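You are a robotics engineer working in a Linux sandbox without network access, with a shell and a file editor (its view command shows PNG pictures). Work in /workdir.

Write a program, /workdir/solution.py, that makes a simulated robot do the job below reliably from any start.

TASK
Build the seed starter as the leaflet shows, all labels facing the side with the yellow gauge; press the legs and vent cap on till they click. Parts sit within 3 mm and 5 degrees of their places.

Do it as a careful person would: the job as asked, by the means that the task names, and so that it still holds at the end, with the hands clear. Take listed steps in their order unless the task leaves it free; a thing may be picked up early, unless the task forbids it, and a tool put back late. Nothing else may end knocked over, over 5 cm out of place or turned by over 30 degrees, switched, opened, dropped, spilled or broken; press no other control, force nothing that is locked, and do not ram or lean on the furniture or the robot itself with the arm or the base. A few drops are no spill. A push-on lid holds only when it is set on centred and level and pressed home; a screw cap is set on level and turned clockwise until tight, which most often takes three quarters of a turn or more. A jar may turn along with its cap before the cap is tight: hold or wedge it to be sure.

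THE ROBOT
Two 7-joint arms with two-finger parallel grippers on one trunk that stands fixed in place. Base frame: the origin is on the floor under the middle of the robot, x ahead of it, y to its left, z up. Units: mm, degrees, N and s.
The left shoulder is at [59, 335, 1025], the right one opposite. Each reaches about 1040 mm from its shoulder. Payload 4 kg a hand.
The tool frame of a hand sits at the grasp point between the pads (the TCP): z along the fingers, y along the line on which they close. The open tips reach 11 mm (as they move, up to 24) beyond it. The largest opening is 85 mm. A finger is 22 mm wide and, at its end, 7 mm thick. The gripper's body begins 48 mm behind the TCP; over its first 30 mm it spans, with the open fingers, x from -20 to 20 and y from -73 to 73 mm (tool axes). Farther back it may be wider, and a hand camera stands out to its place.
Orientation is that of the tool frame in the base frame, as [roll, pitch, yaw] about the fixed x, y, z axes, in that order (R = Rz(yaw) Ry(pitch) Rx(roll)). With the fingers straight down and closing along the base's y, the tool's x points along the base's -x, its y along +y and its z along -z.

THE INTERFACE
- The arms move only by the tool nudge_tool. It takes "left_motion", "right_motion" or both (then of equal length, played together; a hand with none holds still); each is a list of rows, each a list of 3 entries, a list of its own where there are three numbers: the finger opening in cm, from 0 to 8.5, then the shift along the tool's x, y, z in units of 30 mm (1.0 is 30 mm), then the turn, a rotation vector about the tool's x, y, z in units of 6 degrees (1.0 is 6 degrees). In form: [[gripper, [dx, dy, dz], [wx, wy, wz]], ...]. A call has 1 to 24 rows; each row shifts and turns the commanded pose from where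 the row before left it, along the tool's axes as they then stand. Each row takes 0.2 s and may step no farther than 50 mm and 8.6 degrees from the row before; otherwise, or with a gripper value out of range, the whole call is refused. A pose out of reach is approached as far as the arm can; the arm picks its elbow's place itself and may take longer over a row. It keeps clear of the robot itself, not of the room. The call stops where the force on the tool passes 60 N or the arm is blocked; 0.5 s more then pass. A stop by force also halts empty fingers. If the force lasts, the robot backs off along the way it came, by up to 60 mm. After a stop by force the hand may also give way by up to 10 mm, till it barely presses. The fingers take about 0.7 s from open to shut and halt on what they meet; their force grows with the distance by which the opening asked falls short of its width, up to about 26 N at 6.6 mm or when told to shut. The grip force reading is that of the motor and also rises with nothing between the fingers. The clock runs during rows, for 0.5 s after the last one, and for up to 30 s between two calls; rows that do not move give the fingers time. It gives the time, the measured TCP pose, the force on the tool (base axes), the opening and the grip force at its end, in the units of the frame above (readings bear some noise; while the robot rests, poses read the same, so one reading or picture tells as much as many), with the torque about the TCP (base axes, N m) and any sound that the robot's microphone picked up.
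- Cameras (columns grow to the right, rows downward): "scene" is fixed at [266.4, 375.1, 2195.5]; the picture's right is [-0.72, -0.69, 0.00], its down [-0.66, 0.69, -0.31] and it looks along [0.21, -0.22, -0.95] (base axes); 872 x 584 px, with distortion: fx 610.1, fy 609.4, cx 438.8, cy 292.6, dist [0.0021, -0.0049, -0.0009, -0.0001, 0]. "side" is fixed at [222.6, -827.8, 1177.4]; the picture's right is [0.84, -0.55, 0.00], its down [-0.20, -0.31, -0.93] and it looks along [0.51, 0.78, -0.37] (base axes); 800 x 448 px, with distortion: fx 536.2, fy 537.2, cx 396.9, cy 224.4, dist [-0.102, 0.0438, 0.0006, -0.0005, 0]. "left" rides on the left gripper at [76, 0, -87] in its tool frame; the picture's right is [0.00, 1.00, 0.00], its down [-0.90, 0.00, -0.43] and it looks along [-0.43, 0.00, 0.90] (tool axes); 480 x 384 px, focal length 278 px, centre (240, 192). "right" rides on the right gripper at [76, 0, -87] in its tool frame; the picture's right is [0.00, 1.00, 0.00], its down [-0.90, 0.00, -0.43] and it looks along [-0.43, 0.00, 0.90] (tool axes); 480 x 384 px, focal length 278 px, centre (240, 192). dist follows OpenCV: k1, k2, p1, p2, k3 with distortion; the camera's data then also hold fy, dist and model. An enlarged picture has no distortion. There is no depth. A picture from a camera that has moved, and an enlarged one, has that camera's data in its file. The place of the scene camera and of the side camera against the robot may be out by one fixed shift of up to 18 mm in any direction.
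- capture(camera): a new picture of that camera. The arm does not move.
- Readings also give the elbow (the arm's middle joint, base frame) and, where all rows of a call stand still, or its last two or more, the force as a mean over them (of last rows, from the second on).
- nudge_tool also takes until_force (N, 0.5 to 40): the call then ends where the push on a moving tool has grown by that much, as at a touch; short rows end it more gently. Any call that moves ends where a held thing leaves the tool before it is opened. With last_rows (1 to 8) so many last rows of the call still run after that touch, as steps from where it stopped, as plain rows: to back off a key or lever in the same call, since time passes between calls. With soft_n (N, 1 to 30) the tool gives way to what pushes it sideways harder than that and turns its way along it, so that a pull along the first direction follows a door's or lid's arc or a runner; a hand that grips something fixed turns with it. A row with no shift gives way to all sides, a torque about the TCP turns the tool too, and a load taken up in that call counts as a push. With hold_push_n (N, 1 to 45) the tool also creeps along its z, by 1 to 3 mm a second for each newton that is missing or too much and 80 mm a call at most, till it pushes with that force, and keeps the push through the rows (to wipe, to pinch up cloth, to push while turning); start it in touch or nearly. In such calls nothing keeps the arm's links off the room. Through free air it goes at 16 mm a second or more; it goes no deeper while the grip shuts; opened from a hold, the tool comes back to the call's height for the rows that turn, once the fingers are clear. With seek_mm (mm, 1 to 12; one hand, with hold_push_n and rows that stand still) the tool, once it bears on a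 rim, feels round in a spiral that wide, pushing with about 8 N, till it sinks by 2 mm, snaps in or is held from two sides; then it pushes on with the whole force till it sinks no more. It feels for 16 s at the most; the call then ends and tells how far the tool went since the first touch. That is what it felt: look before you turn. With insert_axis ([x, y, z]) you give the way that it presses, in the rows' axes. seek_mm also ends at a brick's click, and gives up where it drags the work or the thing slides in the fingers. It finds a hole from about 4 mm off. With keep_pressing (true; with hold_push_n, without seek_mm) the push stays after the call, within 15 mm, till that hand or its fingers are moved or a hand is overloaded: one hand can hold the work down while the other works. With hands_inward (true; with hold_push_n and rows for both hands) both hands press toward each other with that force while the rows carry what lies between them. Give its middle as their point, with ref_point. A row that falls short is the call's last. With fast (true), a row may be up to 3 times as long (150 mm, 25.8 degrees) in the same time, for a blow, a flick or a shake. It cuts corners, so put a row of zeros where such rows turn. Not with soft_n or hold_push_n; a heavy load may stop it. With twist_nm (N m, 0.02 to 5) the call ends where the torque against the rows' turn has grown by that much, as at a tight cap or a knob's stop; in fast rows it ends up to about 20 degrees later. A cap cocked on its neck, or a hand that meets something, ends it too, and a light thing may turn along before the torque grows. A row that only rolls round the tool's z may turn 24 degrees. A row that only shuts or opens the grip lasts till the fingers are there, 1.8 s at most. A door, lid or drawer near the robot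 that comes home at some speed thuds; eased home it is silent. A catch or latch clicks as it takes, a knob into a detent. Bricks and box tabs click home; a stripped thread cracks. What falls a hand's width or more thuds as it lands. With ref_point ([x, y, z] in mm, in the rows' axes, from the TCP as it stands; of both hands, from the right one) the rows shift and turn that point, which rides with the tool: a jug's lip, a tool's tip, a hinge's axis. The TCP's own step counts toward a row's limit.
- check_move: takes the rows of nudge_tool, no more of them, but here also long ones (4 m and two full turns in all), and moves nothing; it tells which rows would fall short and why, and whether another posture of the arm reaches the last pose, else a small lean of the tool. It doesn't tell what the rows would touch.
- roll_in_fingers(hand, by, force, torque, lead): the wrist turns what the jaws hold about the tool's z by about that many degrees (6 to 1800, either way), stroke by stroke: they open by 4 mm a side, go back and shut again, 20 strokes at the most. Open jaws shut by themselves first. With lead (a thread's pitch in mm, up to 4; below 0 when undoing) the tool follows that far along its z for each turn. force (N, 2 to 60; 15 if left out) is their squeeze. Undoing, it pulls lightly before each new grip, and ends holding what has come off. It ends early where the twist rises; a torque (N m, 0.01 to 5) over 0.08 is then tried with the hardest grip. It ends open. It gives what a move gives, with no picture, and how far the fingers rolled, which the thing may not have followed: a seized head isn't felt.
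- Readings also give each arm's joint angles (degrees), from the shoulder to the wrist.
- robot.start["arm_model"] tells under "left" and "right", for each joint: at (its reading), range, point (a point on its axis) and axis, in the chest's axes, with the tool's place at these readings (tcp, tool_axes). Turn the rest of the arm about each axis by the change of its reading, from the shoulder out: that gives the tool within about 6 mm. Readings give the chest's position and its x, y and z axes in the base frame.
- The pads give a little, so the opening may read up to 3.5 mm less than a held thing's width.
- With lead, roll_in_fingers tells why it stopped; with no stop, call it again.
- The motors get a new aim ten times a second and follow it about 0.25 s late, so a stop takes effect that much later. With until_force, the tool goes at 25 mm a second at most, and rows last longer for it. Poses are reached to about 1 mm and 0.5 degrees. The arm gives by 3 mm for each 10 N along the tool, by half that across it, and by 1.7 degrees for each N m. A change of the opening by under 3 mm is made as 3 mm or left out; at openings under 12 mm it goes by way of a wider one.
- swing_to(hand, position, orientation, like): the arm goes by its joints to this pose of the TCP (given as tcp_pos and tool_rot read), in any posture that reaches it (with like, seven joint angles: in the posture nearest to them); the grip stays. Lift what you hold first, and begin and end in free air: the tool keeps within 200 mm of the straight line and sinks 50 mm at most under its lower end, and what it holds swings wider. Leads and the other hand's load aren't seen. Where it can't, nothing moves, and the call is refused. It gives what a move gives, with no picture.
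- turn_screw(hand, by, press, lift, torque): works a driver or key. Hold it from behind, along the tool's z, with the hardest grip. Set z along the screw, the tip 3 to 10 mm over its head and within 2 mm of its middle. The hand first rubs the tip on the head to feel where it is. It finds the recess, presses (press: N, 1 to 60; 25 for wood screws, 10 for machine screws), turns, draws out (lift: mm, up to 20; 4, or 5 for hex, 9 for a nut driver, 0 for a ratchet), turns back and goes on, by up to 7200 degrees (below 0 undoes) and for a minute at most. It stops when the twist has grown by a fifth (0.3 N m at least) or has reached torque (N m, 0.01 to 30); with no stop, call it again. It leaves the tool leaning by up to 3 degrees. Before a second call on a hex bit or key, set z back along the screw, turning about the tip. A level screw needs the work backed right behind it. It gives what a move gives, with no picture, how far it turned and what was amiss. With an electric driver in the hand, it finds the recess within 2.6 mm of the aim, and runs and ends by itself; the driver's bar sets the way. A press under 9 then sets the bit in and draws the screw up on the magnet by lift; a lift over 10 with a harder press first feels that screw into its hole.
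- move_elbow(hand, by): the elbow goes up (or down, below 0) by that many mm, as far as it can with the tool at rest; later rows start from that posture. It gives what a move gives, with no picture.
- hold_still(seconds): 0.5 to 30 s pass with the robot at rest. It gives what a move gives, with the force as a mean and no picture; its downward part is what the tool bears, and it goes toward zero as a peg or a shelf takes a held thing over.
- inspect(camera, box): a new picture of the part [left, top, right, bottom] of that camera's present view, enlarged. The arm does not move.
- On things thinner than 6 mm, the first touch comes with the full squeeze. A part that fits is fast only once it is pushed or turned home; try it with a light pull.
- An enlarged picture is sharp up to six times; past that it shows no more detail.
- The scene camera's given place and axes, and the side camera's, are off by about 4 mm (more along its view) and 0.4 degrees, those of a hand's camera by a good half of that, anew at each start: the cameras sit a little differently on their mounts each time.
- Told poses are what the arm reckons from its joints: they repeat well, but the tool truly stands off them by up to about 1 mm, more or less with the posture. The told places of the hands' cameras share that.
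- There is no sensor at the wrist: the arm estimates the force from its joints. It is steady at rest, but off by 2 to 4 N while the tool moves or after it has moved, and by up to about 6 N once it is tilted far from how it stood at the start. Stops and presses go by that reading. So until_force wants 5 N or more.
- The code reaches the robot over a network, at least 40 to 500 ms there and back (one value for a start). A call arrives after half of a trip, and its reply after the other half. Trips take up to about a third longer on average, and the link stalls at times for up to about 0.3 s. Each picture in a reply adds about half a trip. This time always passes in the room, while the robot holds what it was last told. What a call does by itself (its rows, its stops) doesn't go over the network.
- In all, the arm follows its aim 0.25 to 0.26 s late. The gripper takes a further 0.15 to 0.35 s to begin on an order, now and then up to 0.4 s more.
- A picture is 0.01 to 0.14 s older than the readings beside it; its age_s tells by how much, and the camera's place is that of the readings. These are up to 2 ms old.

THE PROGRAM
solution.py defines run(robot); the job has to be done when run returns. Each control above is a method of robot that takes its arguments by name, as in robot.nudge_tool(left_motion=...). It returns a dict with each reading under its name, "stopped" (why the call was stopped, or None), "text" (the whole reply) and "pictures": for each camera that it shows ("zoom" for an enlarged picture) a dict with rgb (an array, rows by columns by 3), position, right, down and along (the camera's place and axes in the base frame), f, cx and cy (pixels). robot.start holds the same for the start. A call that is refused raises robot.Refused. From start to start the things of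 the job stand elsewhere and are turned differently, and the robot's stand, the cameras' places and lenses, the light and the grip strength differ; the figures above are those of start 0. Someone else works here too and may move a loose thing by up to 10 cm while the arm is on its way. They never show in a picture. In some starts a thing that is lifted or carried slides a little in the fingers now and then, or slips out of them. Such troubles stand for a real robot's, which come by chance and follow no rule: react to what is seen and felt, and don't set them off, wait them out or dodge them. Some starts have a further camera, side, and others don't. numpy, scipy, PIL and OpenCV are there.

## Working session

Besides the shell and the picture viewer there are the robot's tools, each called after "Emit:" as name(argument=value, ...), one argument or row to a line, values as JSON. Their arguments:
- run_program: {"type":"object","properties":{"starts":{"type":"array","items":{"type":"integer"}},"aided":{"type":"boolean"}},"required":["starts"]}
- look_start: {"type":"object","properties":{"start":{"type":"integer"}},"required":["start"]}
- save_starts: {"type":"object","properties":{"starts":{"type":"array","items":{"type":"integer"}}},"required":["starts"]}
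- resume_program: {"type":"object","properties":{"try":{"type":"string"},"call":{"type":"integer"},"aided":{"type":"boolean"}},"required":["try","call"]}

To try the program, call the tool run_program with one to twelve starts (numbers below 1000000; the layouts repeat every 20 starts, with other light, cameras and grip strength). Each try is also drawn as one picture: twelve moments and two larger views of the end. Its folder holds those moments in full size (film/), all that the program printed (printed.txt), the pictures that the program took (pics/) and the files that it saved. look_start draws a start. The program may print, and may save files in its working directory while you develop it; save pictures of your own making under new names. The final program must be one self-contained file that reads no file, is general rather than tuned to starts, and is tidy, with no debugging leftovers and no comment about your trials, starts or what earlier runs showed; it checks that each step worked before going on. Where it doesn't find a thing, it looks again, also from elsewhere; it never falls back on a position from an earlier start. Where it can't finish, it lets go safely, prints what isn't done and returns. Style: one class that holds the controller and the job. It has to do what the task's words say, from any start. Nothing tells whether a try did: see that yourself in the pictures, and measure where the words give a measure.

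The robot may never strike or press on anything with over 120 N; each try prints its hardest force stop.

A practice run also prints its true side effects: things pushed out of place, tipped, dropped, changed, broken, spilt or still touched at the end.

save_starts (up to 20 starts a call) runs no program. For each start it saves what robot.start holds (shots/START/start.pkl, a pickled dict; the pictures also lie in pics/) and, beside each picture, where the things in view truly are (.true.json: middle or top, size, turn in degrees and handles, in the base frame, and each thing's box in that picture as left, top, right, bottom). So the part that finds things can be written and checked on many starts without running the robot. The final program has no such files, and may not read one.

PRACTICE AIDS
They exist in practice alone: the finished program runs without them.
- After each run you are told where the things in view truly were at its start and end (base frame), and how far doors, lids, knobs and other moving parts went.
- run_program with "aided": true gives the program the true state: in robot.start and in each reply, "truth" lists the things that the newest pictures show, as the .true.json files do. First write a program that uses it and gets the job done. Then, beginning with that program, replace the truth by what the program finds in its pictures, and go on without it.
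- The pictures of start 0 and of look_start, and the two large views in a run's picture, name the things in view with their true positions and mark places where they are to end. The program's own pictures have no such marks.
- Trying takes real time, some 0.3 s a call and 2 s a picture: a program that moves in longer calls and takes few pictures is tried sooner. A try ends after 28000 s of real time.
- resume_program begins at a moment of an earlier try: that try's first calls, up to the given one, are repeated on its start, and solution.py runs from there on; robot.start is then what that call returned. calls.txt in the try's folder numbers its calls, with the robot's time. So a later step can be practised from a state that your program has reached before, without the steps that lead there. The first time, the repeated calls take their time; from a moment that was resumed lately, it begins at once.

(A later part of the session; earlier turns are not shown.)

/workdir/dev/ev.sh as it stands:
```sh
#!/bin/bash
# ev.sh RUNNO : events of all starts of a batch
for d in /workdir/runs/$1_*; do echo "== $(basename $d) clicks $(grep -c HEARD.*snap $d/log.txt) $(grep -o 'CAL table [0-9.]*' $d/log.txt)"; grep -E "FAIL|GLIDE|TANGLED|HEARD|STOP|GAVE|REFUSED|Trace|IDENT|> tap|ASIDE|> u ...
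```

Emit:
run_program(
  starts=[40,41,44,45,51,54,57,58,59,42,47,48],
)

```text
start 40: the program ran to its end; ended at 1232 s after 591 calls; force stops 0; side effects: none; picture: runs/029_start40/film.png
truly, at the start (base frame, mm): pot deck middle [852.0, -336.0, 758.0], turned -76.0 degrees; sown pot middle [555.0, 393.0, 770.0], turned -118.0 degrees; sown pot middle [624.0, 282.0, 770.0], turned -137.0 degrees; sown pot middle [557.0, 174.0, 770.0], turned 71.0 degrees; sown pot middle [609.0, 546.0, 770.0], turned 13.0 degrees; sown pot middle [882.0, 163.0, 770.0], turned -60.0 degrees; sown pot middle [553.0, 16.0, 770.0], turned -151.0 degrees; red pot label middle [635.0, -314.0, 786.0], turned -94.0 degrees; yellow pot label middle [644.0, -200.0, 786.0], turned -94.0 degrees; blue pot label middle [638.0, -276.0, 786.0], turned -94.0 degrees; red pot label middle [641.0, -238.0, 786.0], turned -94.0 degrees; yellow pot label middle [632.0, -352.0, 786.0], turned -94.0 degrees; blue pot label middle [630.0, -390.0, 786.0], turned -94.0 degrees; humidity dome middle [911.0, 409.0, 794.0], turned 16.0 degrees; deck leg middle [694.0, -224.0, 748.0], turned 94.0 degrees; deck leg middle [557.0, -69.0, 748.0], turned 34.0 degrees
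truly, at the end (base frame, mm): pot deck middle [718.0, 19.0, 791.0], turned -90.0 degrees; sown pot middle [681.0, 19.0, 774.0], turned 90.0 degrees; sown pot middle [681.0, 79.0, 774.0], turned -90.0 degrees; sown pot middle [753.0, -42.0, 774.0], turned 90.0 degrees; sown pot middle [681.0, -41.0, 774.0], turned -90.0 degrees; sown pot middle [753.0, 18.0, 774.0], turned -90.0 degrees; sown pot middle [753.0, 78.0, 774.0], turned -90.0 degrees; red pot label middle [681.0, 79.0, 812.0], turned -90.0 degrees; yellow pot label middle [753.0, 19.0, 812.0], turned -90.0 degrees; blue pot label middle [753.0, -41.0, 812.0], turned -90.0 degrees; red pot label middle [752.0, 78.0, 812.0], turned -90.0 degrees; yellow pot label middle [681.0, 18.0, 812.0], turned -90.0 degrees; blue pot label middle [681.0, -42.0, 812.0], turned -89.0 degrees; humidity dome middle [718.0, 19.0, 845.0], turned -90.0 degrees; deck leg middle [767.0, 121.0, 769.0], turned -29.0 degrees; deck leg middle [766.0, -83.0, 769.0], turned -1.0 degrees

start 41: the program ran to its end; ended at 1191 s after 583 calls; force stops 0; side effects: none; picture: runs/029_start41/film.png
truly, at the start (base frame, mm): pot deck middle [735.0, -441.0, 760.0], turned 91.0 degrees; sown pot middle [475.0, 158.0, 770.0], turned 88.0 degrees; sown pot middle [582.0, 444.0, 770.0], turned 90.0 degrees; sown pot middle [569.0, 203.0, 770.0], turned -1.0 degrees; sown pot middle [462.0, 319.0, 770.0], turned -11.0 degrees; sown pot middle [543.0, 315.0, 770.0], turned -102.0 degrees; sown pot middle [775.0, 68.0, 770.0], turned 97.0 degrees; red pot label middle [571.0, -405.0, 786.0], turned -96.0 degrees; yellow pot label middle [583.0, -292.0, 786.0], turned -96.0 degrees; blue pot label middle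 [575.0, -367.0, 786.0], turned -96.0 degrees; red pot label middle [579.0, -329.0, 786.0], turned -96.0 degrees; yellow pot label middle [567.0, -443.0, 786.0], turned -96.0 degrees; blue pot label middle [563.0, -481.0, 786.0], turned -96.0 degrees; humidity dome middle [801.0, 295.0, 794.0], turned -151.0 degrees; deck leg middle [490.0, -462.0, 748.0], turned -79.0 degrees; deck leg middle [528.0, -230.0, 748.0], turned -22.0 degrees
truly, at the end (base frame, mm): pot deck middle [617.0, -30.0, 791.0], turned -90.0 degrees; sown pot middle [652.0, -90.0, 774.0], turned 90.0 degrees; sown pot middle [581.0, -90.0, 774.0], turned -90.0 degrees; sown pot middle [652.0, -30.0, 774.0], turned -90.0 degrees; sown pot middle [580.0, -30.0, 774.0], turned -90.0 degrees; sown pot middle [580.0, 30.0, 774.0], turned 90.0 degrees; sown pot middle [652.0, 29.0, 774.0], turned 90.0 degrees; red pot label middle [581.0, 29.0, 812.0], turned -90.0 degrees; yellow pot label middle [652.0, -29.0, 812.0], turned -90.0 degrees; blue pot label middle [651.0, -89.0, 812.0], turned -90.0 degrees; red pot label middle [653.0, 29.0, 812.0], turned -91.0 degrees; yellow pot label middle [581.0, -29.0, 812.0], turned -90.0 degrees; blue pot label middle [581.0, -90.0, 812.0], turned -90.0 degrees; humidity dome middle [618.0, -29.0, 845.0], turned -90.0 degrees; deck leg middle [566.0, -132.0, 769.0], turned 159.0 degrees; deck leg middle [666.0, -132.0, 769.0], turned -2.0 degrees

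start 44: the program ran to its end; ended at 1194 s after 584 calls; force stops 0; side effects: none; picture: runs/029_start44/film.png
truly, at the start (base frame, mm): pot deck middle [703.0, -221.0, 760.0], turned 103.0 degrees; sown pot middle [448.0, 363.0, 770.0], turned -171.0 degrees; sown pot middle [588.0, 356.0, 770.0], turned -9.0 degrees; sown pot middle [457.0, 89.0, 770.0], turned 2.0 degrees; sown pot middle [471.0, 527.0, 770.0], turned -15.0 degrees; sown pot middle [492.0, 450.0, 770.0], turned -170.0 degrees; sown pot middle [599.0, 667.0, 770.0], turned -3.0 degrees; red pot label middle [527.0, -227.0, 786.0], turned -95.0 degrees; yellow pot label middle [536.0, -113.0, 786.0], turned -95.0 degrees; blue pot label middle [530.0, -189.0, 786.0], turned -95.0 degrees; red pot label middle [533.0, -151.0, 786.0], turned -95.0 degrees; yellow pot label middle [524.0, -265.0, 786.0], turned -95.0 degrees; blue pot label middle [521.0, -302.0, 786.0], turned -95.0 degrees; humidity dome middle [717.0, 397.0, 794.0], turned -86.0 degrees; deck leg middle [815.0, -18.0, 748.0], turned -25.0 degrees; deck leg middle [498.0, -381.0, 748.0], turned 95.0 degrees
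truly, at the end (base frame, mm): pot deck middle [615.0, 118.0, 791.0], turned -90.0 degrees; sown pot middle [651.0, 58.0, 774.0], turned 90.0 degrees; sown pot middle [651.0, 178.0, 774.0], turned -90.0 degrees; sown pot middle [651.0, 118.0, 774.0], turned -90.0 degrees; sown pot middle [580.0, 118.0, 774.0], turned -90.0 degrees; sown pot middle [580.0, 178.0, 774.0], turned 90.0 degrees; sown pot middle [580.0, 58.0, 774.0], turned -90.0 degrees; red pot label middle [579.0, 178.0, 812.0], turned -90.0 degrees; yellow pot label middle [651.0, 119.0, 812.0], turned -89.0 degrees; blue pot label middle [651.0, 58.0, 812.0], turned -90.0 degrees; red pot label middle [651.0, 179.0, 812.0], turned -90.0 degrees; yellow pot label middle [579.0, 119.0, 812.0], turned -90.0 degrees; blue pot label middle [580.0, 58.0, 812.0], turned -90.0 degrees; humidity dome middle [617.0, 119.0, 845.0], turned -90.0 degrees; deck leg middle [666.0, 17.0, 769.0], turned -1.0 degrees; deck leg middle [566.0, 221.0, 769.0], turned 0.0 degrees

start 45: the program ran to its end; ended at 994 s after 534 calls; force stops 0; side effects: none; picture: runs/029_start45/film.png
truly, at the start (base frame, mm): pot deck middle [682.0, -401.0, 759.0], turned -112.0 degrees; sown pot middle [443.0, 415.0, 770.0], turned -162.0 degrees; sown pot middle [420.0, 186.0, 770.0], turned 24.0 degrees; sown pot middle [408.0, 72.0, 770.0], turned 90.0 degrees; sown pot middle [642.0, 489.0, 770.0], turned 11.0 degrees; sown pot middle [415.0, 282.0, 770.0], turned -64.0 degrees; sown pot middle [509.0, 211.0, 770.0], turned -55.0 degrees; red pot label middle [477.0, -317.0, 786.0], turned -88.0 degrees; yellow pot label middle [473.0, -203.0, 786.0], turned -88.0 degrees; blue pot label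 middle [476.0, -279.0, 786.0], turned -88.0 degrees; red pot label middle [474.0, -241.0, 786.0], turned -88.0 degrees; yellow pot label middle [479.0, -355.0, 786.0], turned -88.0 degrees; blue pot label middle [480.0, -393.0, 786.0], turned -88.0 degrees; humidity dome middle [645.0, 282.0, 794.0], turned -90.0 degrees; deck leg middle [453.0, -527.0, 748.0], turned -44.0 degrees; deck leg middle [389.0, -213.0, 748.0], turned 19.0 degrees
truly, at the end (base frame, mm): pot deck middle [568.0, -31.0, 791.0], turned -90.0 degrees; sown pot middle [531.0, -31.0, 774.0], turned 90.0 degrees; sown pot middle [603.0, -32.0, 774.0], turned -90.0 degrees; sown pot middle [603.0, 29.0, 774.0], turned 90.0 degrees; sown pot middle [531.0, -91.0, 774.0], turned -90.0 degrees; sown pot middle [531.0, 28.0, 774.0], turned -90.0 degrees; sown pot middle [603.0, -91.0, 774.0], turned -90.0 degrees; red pot label middle [531.0, 28.0, 812.0], turned -90.0 degrees; yellow pot label middle [603.0, -31.0, 812.0], turned -90.0 degrees; blue pot label middle [603.0, -91.0, 812.0], turned -90.0 degrees; red pot label middle [603.0, 27.0, 812.0], turned -90.0 degrees; yellow pot label middle [531.0, -31.0, 812.0], turned -90.0 degrees; blue pot label middle [532.0, -90.0, 812.0], turned -90.0 degrees; humidity dome middle [568.0, -32.0, 845.0], turned -90.0 degrees; deck leg middle [516.0, -132.0, 769.0], turned -121.0 degrees; deck leg middle [616.0, -132.0, 769.0], turned -2.0 degrees

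start 51: the program ran to its end; ended at 1342 s after 591 calls; force stops 0; side effects: none; picture: runs/029_start51/film.png
truly, at the start (base frame, mm): pot deck middle [748.0, -326.0, 760.0], turned 44.0 degrees; sown pot middle [480.0, 583.0, 770.0], turned -85.0 degrees; sown pot middle [543.0, 378.0, 770.0], turned 174.0 degrees; sown pot middle [492.0, 488.0, 770.0], turned -131.0 degrees; sown pot middle [628.0, 552.0, 770.0], turned -99.0 degrees; sown pot middle [475.0, 266.0, 770.0], turned 83.0 degrees; sown pot middle [546.0, 283.0, 770.0], turned -85.0 degrees; red pot label middle [546.0, -261.0, 786.0], turned -90.0 degrees; yellow pot label middle [546.0, -147.0, 786.0], turned -90.0 degrees; blue pot label middle [546.0, -223.0, 786.0], turned -90.0 degrees; red pot label middle [546.0, -185.0, 786.0], turned -90.0 degrees; yellow pot label middle [546.0, -299.0, 786.0], turned -90.0 degrees; blue pot label middle [546.0, -337.0, 786.0], turned -90.0 degrees; humidity dome middle [712.0, 366.0, 794.0], turned -80.0 degrees; deck leg middle [451.0, -339.0, 748.0], turned 110.0 degrees; deck leg middle [494.0, -338.0, 748.0], turned -92.0 degrees
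truly, at the end (base frame, mm): pot deck middle [616.0, 70.0, 791.0], turned 90.0 degrees; sown pot middle [579.0, 11.0, 774.0], turned 90.0 degrees; sown pot middle [652.0, 10.0, 774.0], turned 90.0 degrees; sown pot middle [580.0, 130.0, 774.0], turned 90.0 degrees; sown pot middle [580.0, 71.0, 774.0], turned 90.0 degrees; sown pot middle [652.0, 71.0, 774.0], turned 90.0 degrees; sown pot middle [652.0, 130.0, 774.0], turned -90.0 degrees; red pot label middle [580.0, 130.0, 812.0], turned -90.0 degrees; yellow pot label middle [652.0, 72.0, 812.0], turned -90.0 degrees; blue pot label middle [651.0, 10.0, 812.0], turned -90.0 degrees; red pot label middle [651.0, 129.0, 812.0], turned -90.0 degrees; yellow pot label middle [580.0, 71.0, 812.0], turned -90.0 degrees; blue pot label middle [579.0, 11.0, 812.0], turned -90.0 degrees; humidity dome middle [617.0, 69.0, 845.0], turned 90.0 degrees; deck leg middle [666.0, 172.0, 769.0], turned 29.0 degrees; deck leg middle [566.0, -32.0, 769.0], turned -16.0 degrees

start 54: the program ran to its end; ended at 1087 s after 539 calls; force stops 0; side effects: none; picture: runs/029_start54/film.png
truly, at the start (base frame, mm): pot deck middle [773.0, -480.0, 760.0], turned -77.0 degrees; sown pot middle [580.0, 378.0, 770.0], turned 83.0 degrees; sown pot middle [497.0, 33.0, 770.0], turned 42.0 degrees; sown pot middle [520.0, 132.0, 770.0], turned -179.0 degrees; sown pot middle [598.0, 126.0, 770.0], turned -162.0 degrees; sown pot middle [559.0, 218.0, 770.0], turned -110.0 degrees; sown pot middle [833.0, 66.0, 770.0], turned -125.0 degrees; red pot label middle [603.0, -438.0, 786.0], turned -93.0 degrees; yellow pot label middle [610.0, -324.0, 786.0], turned -93.0 degrees; blue pot label middle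 [605.0, -400.0, 786.0], turned -93.0 degrees; red pot label middle [608.0, -362.0, 786.0], turned -93.0 degrees; yellow pot label middle [601.0, -476.0, 786.0], turned -93.0 degrees; blue pot label middle [599.0, -513.0, 786.0], turned -93.0 degrees; humidity dome middle [779.0, 275.0, 794.0], turned -53.0 degrees; deck leg middle [813.0, -63.0, 748.0], turned -160.0 degrees; deck leg middle [500.0, -236.0, 748.0], turned 4.0 degrees
truly, at the end (base frame, mm): pot deck middle [665.0, -82.0, 791.0], turned 90.0 degrees; sown pot middle [629.0, -141.0, 774.0], turned -90.0 degrees; sown pot middle [701.0, -81.0, 774.0], turned 90.0 degrees; sown pot middle [701.0, -141.0, 774.0], turned -90.0 degrees; sown pot middle [701.0, -21.0, 774.0], turned -90.0 degrees; sown pot middle [628.0, -22.0, 774.0], turned -90.0 degrees; sown pot middle [629.0, -82.0, 774.0], turned -90.0 degrees; red pot label middle [628.0, -22.0, 812.0], turned -90.0 degrees; yellow pot label middle [701.0, -81.0, 812.0], turned -90.0 degrees; blue pot label middle [702.0, -141.0, 812.0], turned -90.0 degrees; red pot label middle [701.0, -21.0, 812.0], turned -90.0 degrees; yellow pot label middle [629.0, -82.0, 812.0], turned -90.0 degrees; blue pot label middle [629.0, -141.0, 812.0], turned -90.0 degrees; humidity dome middle [667.0, -82.0, 845.0], turned -90.0 degrees; deck leg middle [616.0, 21.0, 769.0], turned 18.0 degrees; deck leg middle [716.0, -183.0, 769.0], turned -1.0 degrees

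start 57: the program ran to its end; ended at 1198 s after 603 calls; force stops 0; side effects: none; picture: runs/029_start57/film.png
truly, at the start (base frame, mm): pot deck middle [616.0, -300.0, 760.0], turned -78.0 degrees; sown pot middle [525.0, 521.0, 770.0], turned 95.0 degrees; sown pot middle [419.0, 299.0, 770.0], turned -150.0 degrees; sown pot middle [351.0, 107.0, 770.0], turned 101.0 degrees; sown pot middle [577.0, 239.0, 770.0], turned -80.0 degrees; sown pot middle [409.0, 215.0, 770.0], turned -149.0 degrees; sown pot middle [715.0, 62.0, 770.0], turned 92.0 degrees; red pot label middle [458.0, -321.0, 786.0], turned -84.0 degrees; yellow pot label middle [445.0, -208.0, 786.0], turned -84.0 degrees; blue pot label middle [454.0, -284.0, 786.0], turned -84.0 degrees; red pot label middle [449.0, -246.0, 786.0], turned -84.0 degrees; yellow pot label middle [462.0, -359.0, 786.0], turned -84.0 degrees; blue pot label middle [466.0, -397.0, 786.0], turned -84.0 degrees; humidity dome middle [698.0, 428.0, 794.0], turned -173.0 degrees; deck leg middle [366.0, -427.0, 748.0], turned -131.0 degrees; deck leg middle [665.0, -61.0, 748.0], turned 60.0 degrees
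truly, at the end (base frame, mm): pot deck middle [516.0, 20.0, 791.0], turned 90.0 degrees; sown pot middle [480.0, -40.0, 774.0], turned -90.0 degrees; sown pot middle [480.0, 20.0, 774.0], turned 90.0 degrees; sown pot middle [552.0, -40.0, 774.0], turned 90.0 degrees; sown pot middle [552.0, 80.0, 774.0], turned -90.0 degrees; sown pot middle [480.0, 80.0, 774.0], turned 90.0 degrees; sown pot middle [551.0, 20.0, 774.0], turned 90.0 degrees; red pot label middle [479.0, 80.0, 812.0], turned -90.0 degrees; yellow pot label middle [551.0, 21.0, 812.0], turned -90.0 degrees; blue pot label middle [551.0, -40.0, 812.0], turned -90.0 degrees; red pot label middle [551.0, 80.0, 812.0], turned -90.0 degrees; yellow pot label middle [480.0, 20.0, 812.0], turned -90.0 degrees; blue pot label middle [479.0, -39.0, 812.0], turned -90.0 degrees; humidity dome middle [517.0, 19.0, 845.0], turned 90.0 degrees; deck leg middle [466.0, 122.0, 769.0], turned -15.0 degrees; deck leg middle [566.0, 122.0, 769.0], turned -1.0 degrees

start 58: the program ran to its end; ended at 1105 s after 557 calls; force stops 0; side effects: none; picture: runs/029_start58/film.png
truly, at the start (base frame, mm): pot deck middle [664.0, -333.0, 760.0], turned -102.0 degrees; sown pot middle [403.0, 539.0, 770.0], turned -72.0 degrees; sown pot middle [404.0, 406.0, 770.0], turned -92.0 degrees; sown pot middle [740.0, 151.0, 770.0], turned -32.0 degrees; sown pot middle [490.0, 487.0, 770.0], turned 104.0 degrees; sown pot middle [506.0, 310.0, 770.0], turned 178.0 degrees; sown pot middle [714.0, 67.0, 770.0], turned 86.0 degrees; red pot label middle [507.0, -314.0, 786.0], turned -87.0 degrees; yellow pot label middle [501.0, -200.0, 786.0], turned -87.0 degrees; blue pot label middle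 [505.0, -276.0, 786.0], turned -87.0 degrees; red pot label middle [503.0, -238.0, 786.0], turned -87.0 degrees; yellow pot label middle [509.0, -352.0, 786.0], turned -87.0 degrees; blue pot label middle [511.0, -390.0, 786.0], turned -87.0 degrees; humidity dome middle [768.0, 357.0, 794.0], turned -87.0 degrees; deck leg middle [442.0, -249.0, 748.0], turned 5.0 degrees; deck leg middle [373.0, -277.0, 748.0], turned 76.0 degrees
truly, at the end (base frame, mm): pot deck middle [566.0, 70.0, 791.0], turned -90.0 degrees; sown pot middle [530.0, 9.0, 774.0], turned 90.0 degrees; sown pot middle [529.0, 130.0, 774.0], turned -89.0 degrees; sown pot middle [602.0, 70.0, 774.0], turned -90.0 degrees; sown pot middle [530.0, 70.0, 774.0], turned -90.0 degrees; sown pot middle [602.0, 10.0, 774.0], turned 90.0 degrees; sown pot middle [602.0, 130.0, 774.0], turned 90.0 degrees; red pot label middle [529.0, 130.0, 812.0], turned -90.0 degrees; yellow pot label middle [602.0, 70.0, 812.0], turned -90.0 degrees; blue pot label middle [602.0, 10.0, 812.0], turned -90.0 degrees; red pot label middle [602.0, 131.0, 812.0], turned -90.0 degrees; yellow pot label middle [530.0, 70.0, 812.0], turned -90.0 degrees; blue pot label middle [530.0, 10.0, 812.0], turned -90.0 degrees; humidity dome middle [566.0, 71.0, 845.0], turned -90.0 degrees; deck leg middle [516.0, -32.0, 769.0], turned -7.0 degrees; deck leg middle [516.0, 172.0, 769.0], turned 19.0 degrees

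start 59: the program ran to its end; ended at 1370 s after 614 calls; force stops 0; side effects: none; picture: runs/029_start59/film.png
truly, at the start (base frame, mm): pot deck middle [816.0, -246.0, 760.0], turned -97.0 degrees; sown pot middle [624.0, 444.0, 770.0], turned -126.0 degrees; sown pot middle [544.0, 569.0, 770.0], turned -120.0 degrees; sown pot middle [557.0, -25.0, 770.0], turned -157.0 degrees; sown pot middle [669.0, 321.0, 770.0], turned -53.0 degrees; sown pot middle [550.0, 254.0, 770.0], turned 77.0 degrees; sown pot middle [717.0, 587.0, 770.0], turned 13.0 degrees; red pot label middle [672.0, -239.0, 786.0], turned -93.0 degrees; yellow pot label middle [677.0, -125.0, 786.0], turned -93.0 degrees; blue pot label middle [674.0, -201.0, 786.0], turned -93.0 degrees; red pot label middle [676.0, -163.0, 786.0], turned -93.0 degrees; yellow pot label middle [671.0, -277.0, 786.0], turned -93.0 degrees; blue pot label middle [669.0, -315.0, 786.0], turned -93.0 degrees; humidity dome middle [812.0, 371.0, 794.0], turned 88.0 degrees; deck leg middle [742.0, -447.0, 748.0], turned 169.0 degrees; deck leg middle [554.0, -97.0, 748.0], turned -139.0 degrees
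truly, at the end (base frame, mm): pot deck middle [716.0, 70.0, 791.0], turned -90.0 degrees; sown pot middle [679.0, 131.0, 774.0], turned 90.0 degrees; sown pot middle [679.0, 70.0, 774.0], turned 90.0 degrees; sown pot middle [751.0, 70.0, 774.0], turned 90.0 degrees; sown pot middle [751.0, 131.0, 774.0], turned -90.0 degrees; sown pot middle [751.0, 10.0, 774.0], turned 90.0 degrees; sown pot middle [679.0, 11.0, 774.0], turned -90.0 degrees; red pot label middle [679.0, 130.0, 812.0], turned -90.0 degrees; yellow pot label middle [751.0, 71.0, 812.0], turned -90.0 degrees; blue pot label middle [750.0, 10.0, 812.0], turned -91.0 degrees; red pot label middle [751.0, 131.0, 812.0], turned -90.0 degrees; yellow pot label middle [679.0, 71.0, 812.0], turned -90.0 degrees; blue pot label middle [679.0, 11.0, 812.0], turned -91.0 degrees; humidity dome middle [717.0, 69.0, 845.0], turned 90.0 degrees; deck leg middle [766.0, -32.0, 769.0], turned -29.0 degrees; deck leg middle [666.0, 172.0, 769.0], turned 146.0 degrees

start 42: the program ran to its end; ended at 1266 s after 584 calls; force stops 0; side effects: none; picture: runs/029_start42/film.png
truly, at the start (base frame, mm): pot deck middle [581.0, -190.0, 760.0], turned -88.0 degrees; sown pot middle [337.0, 255.0, 770.0], turned -81.0 degrees; sown pot middle [682.0, 314.0, 770.0], turned 70.0 degrees; sown pot middle [433.0, 470.0, 770.0], turned -47.0 degrees; sown pot middle [482.0, 615.0, 770.0], turned 106.0 degrees; sown pot middle [351.0, 483.0, 770.0], turned -80.0 degrees; sown pot middle [457.0, 346.0, 770.0], turned 72.0 degrees; red pot label middle [445.0, -185.0, 786.0], turned -94.0 degrees; yellow pot label middle [453.0, -72.0, 786.0], turned -94.0 degrees; blue pot label middle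 [447.0, -148.0, 786.0], turned -94.0 degrees; red pot label middle [450.0, -110.0, 786.0], turned -94.0 degrees; yellow pot label middle [442.0, -223.0, 786.0], turned -94.0 degrees; blue pot label middle [439.0, -261.0, 786.0], turned -94.0 degrees; humidity dome middle [669.0, 500.0, 794.0], turned -153.0 degrees; deck leg middle [321.0, -183.0, 748.0], turned 65.0 degrees; deck leg middle [308.0, 81.0, 748.0], turned -107.0 degrees
truly, at the end (base frame, mm): pot deck middle [516.0, 120.0, 791.0], turned -90.0 degrees; sown pot middle [551.0, 61.0, 774.0], turned -90.0 degrees; sown pot middle [552.0, 180.0, 774.0], turned -90.0 degrees; sown pot middle [479.0, 61.0, 774.0], turned 90.0 degrees; sown pot middle [479.0, 120.0, 774.0], turned -90.0 degrees; sown pot middle [480.0, 181.0, 774.0], turned -90.0 degrees; sown pot middle [551.0, 120.0, 774.0], turned -90.0 degrees; red pot label middle [479.0, 181.0, 812.0], turned -90.0 degrees; yellow pot label middle [551.0, 119.0, 812.0], turned -90.0 degrees; blue pot label middle [551.0, 61.0, 812.0], turned -89.0 degrees; red pot label middle [552.0, 179.0, 812.0], turned -90.0 degrees; yellow pot label middle [480.0, 121.0, 812.0], turned -90.0 degrees; blue pot label middle [479.0, 61.0, 812.0], turned -90.0 degrees; humidity dome middle [517.0, 119.0, 845.0], turned 90.0 degrees; deck leg middle [465.0, 18.0, 769.0], turned 29.0 degrees; deck leg middle [566.0, 222.0, 769.0], turned 16.0 degrees

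start 47: the program ran to its end; ended at 1038 s after 547 calls; force stops 0; side effects: none; picture: runs/029_start47/film.png
truly, at the start (base frame, mm): pot deck middle [727.0, -307.0, 759.0], turned -92.0 degrees; sown pot middle [444.0, 375.0, 770.0], turned 144.0 degrees; sown pot middle [492.0, 279.0, 770.0], turned -110.0 degrees; sown pot middle [655.0, 270.0, 770.0], turned -82.0 degrees; sown pot middle [539.0, 408.0, 770.0], turned 139.0 degrees; sown pot middle [487.0, 599.0, 770.0], turned -23.0 degrees; sown pot middle [778.0, 186.0, 770.0], turned 109.0 degrees; red pot label middle [575.0, -251.0, 786.0], turned -84.0 degrees; yellow pot label middle [563.0, -138.0, 786.0], turned -84.0 degrees; blue pot label middle [571.0, -214.0, 786.0], turned -84.0 degrees; red pot label middle [567.0, -176.0, 786.0], turned -84.0 degrees; yellow pot label middle [579.0, -289.0, 786.0], turned -84.0 degrees; blue pot label middle [582.0, -327.0, 786.0], turned -84.0 degrees; humidity dome middle [673.0, 491.0, 794.0], turned -86.0 degrees; deck leg middle [457.0, 145.0, 748.0], turned 72.0 degrees; deck leg middle [457.0, 65.0, 748.0], turned 46.0 degrees
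truly, at the end (base frame, mm): pot deck middle [617.0, 71.0, 791.0], turned -90.0 degrees; sown pot middle [580.0, 131.0, 774.0], turned 90.0 degrees; sown pot middle [652.0, 11.0, 774.0], turned 90.0 degrees; sown pot middle [652.0, 131.0, 774.0], turned -90.0 degrees; sown pot middle [580.0, 71.0, 774.0], turned 90.0 degrees; sown pot middle [580.0, 11.0, 774.0], turned -90.0 degrees; sown pot middle [652.0, 71.0, 774.0], turned 90.0 degrees; red pot label middle [580.0, 132.0, 812.0], turned -90.0 degrees; yellow pot label middle [652.0, 70.0, 812.0], turned -90.0 degrees; blue pot label middle [651.0, 11.0, 812.0], turned -90.0 degrees; red pot label middle [653.0, 130.0, 812.0], turned -90.0 degrees; yellow pot label middle [580.0, 71.0, 812.0], turned -90.0 degrees; blue pot label middle [580.0, 12.0, 812.0], turned -90.0 degrees; humidity dome middle [618.0, 72.0, 845.0], turned -90.0 degrees; deck leg middle [667.0, 173.0, 769.0], turned 44.0 degrees; deck leg middle [666.0, -31.0, 769.0], turned -1.0 degrees

start 48: the program ran to its end; ended at 1427 s after 625 calls; force stops 0; side effects: none; picture: runs/029_start48/film.png
truly, at the start (base frame, mm): pot deck middle [721.0, -329.0, 759.0], turned 104.0 degrees; sown pot middle [430.0, 541.0, 770.0], turned -156.0 degrees; sown pot middle [644.0, 277.0, 770.0], turned -155.0 degrees; sown pot middle [471.0, 280.0, 770.0], turned 167.0 degrees; sown pot middle [733.0, 294.0, 770.0], turned -32.0 degrees; sown pot middle [452.0, 409.0, 770.0], turned -12.0 degrees; sown pot middle [737.0, 162.0, 770.0], turned 72.0 degrees; red pot label middle [496.0, -261.0, 786.0], turned -90.0 degrees; yellow pot label middle [496.0, -147.0, 786.0], turned -90.0 degrees; blue pot label middle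 [496.0, -223.0, 786.0], turned -90.0 degrees; red pot label middle [496.0, -185.0, 786.0], turned -90.0 degrees; yellow pot label middle [496.0, -299.0, 786.0], turned -90.0 degrees; blue pot label middle [496.0, -337.0, 786.0], turned -90.0 degrees; humidity dome middle [614.0, 497.0, 794.0], turned -106.0 degrees; deck leg middle [408.0, 123.0, 748.0], turned 164.0 degrees; deck leg middle [538.0, -278.0, 748.0], turned 56.0 degrees
truly, at the end (base frame, mm): pot deck middle [566.0, 69.0, 791.0], turned 90.0 degrees; sown pot middle [530.0, 9.0, 774.0], turned 90.0 degrees; sown pot middle [601.0, 69.0, 774.0], turned 90.0 degrees; sown pot middle [602.0, 9.0, 774.0], turned 90.0 degrees; sown pot middle [529.0, 129.0, 774.0], turned -90.0 degrees; sown pot middle [530.0, 69.0, 774.0], turned -90.0 degrees; sown pot middle [601.0, 129.0, 774.0], turned 90.0 degrees; red pot label middle [529.0, 130.0, 812.0], turned -90.0 degrees; yellow pot label middle [601.0, 69.0, 812.0], turned -89.0 degrees; blue pot label middle [601.0, 9.0, 812.0], turned -90.0 degrees; red pot label middle [601.0, 130.0, 812.0], turned -90.0 degrees; yellow pot label middle [529.0, 69.0, 812.0], turned -90.0 degrees; blue pot label middle [530.0, 9.0, 812.0], turned -89.0 degrees; humidity dome middle [567.0, 70.0, 845.0], turned -90.0 degrees; deck leg middle [616.0, -33.0, 769.0], turned -121.0 degrees; deck leg middle [516.0, 171.0, 769.0], turned -180.0 degrees
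```

```bash
cd /workdir && cp solution.py dev/solution_029.py && dev/ev.sh 029 150
```

```text
== 029_start40 clicks 5 CAL table 740.73
< pick plan(right cost 7.2 lean 0 w 50 play 16 drop 0 ASIDE)
< pick plan(right cost 6.5 lean 10 w 50 play 16 drop 0 ASIDE)
< pick plan(right cost 6.4 lean 10 w 50 play 16 drop 0 ASIDE)
== 029_start41 clicks 5 CAL table 740.06
STOP stopped in row 8 (left hand): the held thing left the tool; the commanded pose is now the measured one
GLIDE left to [563.5 -97.3 817.1 | yaw 0.0 tilt 170.0] at [606.1 -1.0 808.7 | yaw -74.5 tilt 125.2] F [-2.2 -1.8  0. ] j [-10.5, 61.3, -33.9, 97.4, -7
FAIL carrying the leg
IDENT leg @160 ('[635.7 -11.7 752.6 | yaw 99.3 tilt 89.8]', 1.0)
STOP stopped in row 1 (left hand): the held thing left the tool; the commanded pose is now the measured one
GLIDE left to [581.7 -90.6 889.8 | yaw -89.8 tilt 180.0] at [581.9 443.8 837.2 | yaw 90.5 tilt 179.6] F [-4.  -1.8  2.2] j [-14.2, 42.3, -2.6, 84.8, 1
FAIL carrying the pot
IDENT pot @384 ('[603.8 444.2 741.3 | yaw -0.9 tilt 0.4]', 0.85)
TANGLED left [15.6, 32.7, -5.4, 109.4, -120.5, -48.8, 54.6]
== 029_start42 clicks 5 CAL table 740.20
STOP stopped in row 4 (left hand): the held thing left the tool; the commanded pose is now the measured one
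GLIDE left to [432.6 469.7 885.9 | yaw 42.4 tilt 179.8] at [431.6 469.5 886.7 | yaw 42.3 tilt 179.7] F [ 0.7 -0.4  1.2] j [-36.6, 25.2, -21.7, 109.4, 
FAIL lifting the pot
IDENT pot @304 ('[449.6 482.9 758.1 | yaw 56.4 tilt 84.7]', 0.87)
TANGLED left [-89.2, 31.7, -32.0, 118.8, 144.6, -39.7, -60.1]
< pick plan(left cost 12.3 lean 0 w 48 play 16 drop 0 ASIDE)
< pick plan(left cost 8.8 lean 38 w 48 play 16 drop 0 ASIDE)
> tap cap[516.1 119.6 886.7 | yaw -0.8 tilt 0.0] @564 t=1223
== 029_start44 clicks 5 CAL table 740.34
STOP stopped in row 7 (left hand): the held thing left the tool; the commanded pose is now the measured one
GLIDE left to [687.5 93.5 889.7 | yaw -90.6 tilt 180.0] at [507.3 334.4 835.7 | yaw -8.4 tilt 179.7] F [0.  0.9 0.5] j [-18.4, 36.8, -26.7, 102.8, 22.
FAIL carrying the pot
IDENT pot @291 ('[480.3 343.0 740.0 | yaw 98.3 tilt 0.3]', 0.94)
FAIL gripping the pot
STOP stopped in row 2 (left hand): the held thing left the tool; the commanded pose is now the measured one
GLIDE left to [597.7 666.5 837.1 | yaw -3.3 tilt 179.7] at [598.7 667.3 837.1 | yaw -3.4 tilt 179.9] F [-1.7  2.4 -0.1] j [-44.5, 58.9, -31.6, 56.4, 2
FAIL lifting the pot
IDENT pot @388 ('[598.9 675.2 740.7 | yaw -97.2 tilt 0.2]', 0.95)
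== 029_start45 clicks 5 CAL table 740.11
FAIL gripping the pot
IDENT pot @325 ('[389.5 365.4 740.2 | yaw 104.0 tilt 1.0]', 0.92)
== 029_start47 clicks 5 CAL table 740.16
< pick plan(right cost 5.5 lean 0 w 50 play 16 drop 0 ASIDE)
> tap cap[616.6 71.1 886.7 | yaw 15.1 tilt 0.0] @529 t=1008
== 029_start48 clicks 5 CAL table 740.47
REFUSED swing_to it found no way there; nothing moved
< pick plan(left cost 6.6 lean 0 w 50 play 16 drop 0 ASIDE)
< pick plan(left cost 5.7 lean 20 w 50 play 16 drop 0 ASIDE)
STOP stopped in row 21 (left hand): the held thing left the tool; the commanded pose is now the measured one
GLIDE left to [547.3 68.2 792.4 | yaw 30.0 tilt 160.0] at [539.5 59.7 791.8 | yaw 28.6 tilt 160.0] F [-1.4 -1.4 -1.4] j [68.4, 54.0, 49.5, 95.5, -33.3
FAIL carrying the leg
IDENT leg @161 ('[527.7 -10.4 753.4 | yaw 105.3 tilt 89.5]', 1.0)
< pick plan(right cost 11.1 lean 45 w 16 play 16 drop 0 ASIDE)
STOP stopped in row 7 (left hand): the held thing left the tool; the commanded pose is now the measured one
GLIDE left to [637.4 45.1 890.5 | yaw -89.5 tilt 180.0] at [546.2 257.7 870.1 | yaw -29.7 tilt 179.6] F [-0.7  0.   0.7] j [-15.1, 41.2, -38.5, 91.2, 
FAIL carrying the pot
IDENT pot @327 ('[496.6 285.6 741.3 | yaw 69.7 tilt 0.9]', 0.87)
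STOP stopped in row 12 (left hand): the held thing left the tool; the commanded pose is now the measured one
GLIDE left to [530.1 68.3 889.8 | yaw -89.6 tilt 180.0] at [488.8 248.4 881.1 | yaw -48.6 tilt 179.6] F [-2.3 -1.7 -0.2] j [-16.7, 34.9, -40.9, 101.4,
FAIL carrying the pot
IDENT pot @387 ('[491.4 304.0 740.4 | yaw -129.7 tilt 0.9]', 0.85)
STOP stopped in row 5 (left hand): the held thing left the tool; the commanded pose is now the measured one
GLIDE left to [494.2 -186.2 921.4 | yaw -89.9 tilt 179.9] at [494.1 -186.2 913.4 | yaw -89.9 tilt 179.9] F [0.8 0.1 0.8] j [40.5, 63.0, -40.0, 33.6, 3
FAIL lifting the red label
IDENT red label @448 ('[495.4 -183.9 745.3 | yaw -2.0 tilt 0.3]', 0.93)
== 029_start51 clicks 5 CAL table 741.32
< pick plan(right cost 5.8 lean 0 w 50 play 16 drop 0 ASIDE)
< pick plan(left cost 9.6 lean 10 w 50 play 16 drop 0 ASIDE)
REFUSED swing_to it found no way there; nothing moved
FAIL gripping the pot
IDENT pot @324 ('[482.4 420.0 740.4 | yaw 82.3 tilt 0.7]', 0.88)
< pick plan(left cost 3.6 lean 0 w 50 play 16 drop 0 ASIDE)
== 029_start54 clicks 5 CAL table 740.63
REFUSED swing_to it found no way there; nothing moved
< pick plan(right cost 6.3 lean 30 w 16 play 16 drop 0 ASIDE)
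== 029_start57 clicks 5 CAL table 740.62
STOP stopped in row 6 (left hand): the held thing left the tool; the commanded pose is now the measured one
HEARD thud @187
GLIDE left to [464.4 86.5 817.2 | yaw 0.0 tilt 180.0] at [510.9 65.5 849.0 | yaw -81.6 tilt 139.5] F [ 0.3  1.1 -0.5] j [-13.5, 44.2, -33.4, 109.3, -4
FAIL carrying the leg
IDENT leg @199 ('[510.1 67.0 752.9 | yaw 96.1 tilt 89.5]', 0.99)
> unload left @414 t=855
== 029_start58 clicks 5 CAL table 739.97
< pick plan(right cost 8.0 lean 10 w 50 play 16 drop 0 ASIDE)
< pick plan(left cost 6.7 lean 10 w 50 play 16 drop 0 ASIDE)
< pick plan(left cost 6.8 lean 10 w 50 play 16 drop 0 ASIDE)
== 029_start59 clicks 5 CAL table 739.89
< pick plan(left cost 6.1 lean 45 w 16 play 16 drop 0 ASIDE)
STOP stopped in row 17 (left hand): the held thing left the tool; the commanded pose is now the measured one
GLIDE left to [687.6 145.2 819.2 | yaw 44.9 tilt 170.0] at [687.7 144.9 819.3 | yaw 44.8 tilt 169.9] F [ 0.1 -2.   1.5] j [40.4, 62.0, 49.0, 61.5, -36
FAIL carrying the leg
IDENT leg @200 ('[689.4 142.9 744.0 | yaw -163.3 tilt 0.4]', 0.89)
STOP stopped in row 1 (left hand): the held thing left the tool; the commanded pose is now the measured one
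GLIDE left to [679.9 94.0 881.5 | yaw 0.1 tilt 180.0] at [623.7 442.7 836.8 | yaw -35.3 tilt 179.7] F [ 1.6 -1.2  1. ] j [-29.4, 52.6, -36.8, 74.1, 32
FAIL carrying the pot
IDENT pot @330 ('[626.6 446.2 740.9 | yaw -35.1 tilt 0.3]', 0.75)
STOP stopped in row 2 (left hand): the held thing left the tool; the commanded pose is now the measured one
GLIDE left to [675.3 -117.0 867.4 | yaw -92.5 tilt 141.5] at [674.6 -117.1 867.5 | yaw -92.5 tilt 141.5] F [ 1.  -1.8 -0.2] j [5.8, 74.6, -62.9, 44.6,
FAIL lifting the yellow label
IDENT yellow label @428 ('[674.2 -129.5 747.1 | yaw -3.3 tilt 17.1]', 0.98)
TANGLED left [26.2, 62.8, 45.0, 64.9, 90.4, -88.3, -61.9]
IDENT yellow label @443 None
```

```bash
cd /workdir && ls && wc -l src/*.py && awk 'length>100 {print FILENAME": "FNR": "length}' src/*.py | head -30 && cat dev/build.py
```

```text
data
dev
pics
runs
shots
solution.py
src
start0
   130 src/10_head.py
   286 src/20_parts.py
   244 src/30_class.py
   269 src/40_vision.py
   253 src/45_survey.py
   216 src/47_strays.py
   261 src/50_plan.py
   447 src/60_skills.py
  2106 total
import glob,sys
def text(): return ''.join(open(f).read() for f in sorted(glob.glob('/workdir/src/*.py')))
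def load():
    g={'__name__':'sol'}; t=text(); open('/tmp/sol.py','w').write(t); exec(compile(t,'/tmp/sol.py','exec'),g); return g
if __name__=='__main__':
    t=text()
    for f in sys.argv[1:]: t+='\n\n'+open(f).read()
    compile(t,'solution.py','exec'); open('/workdir/solution.py','w').write(t)
```

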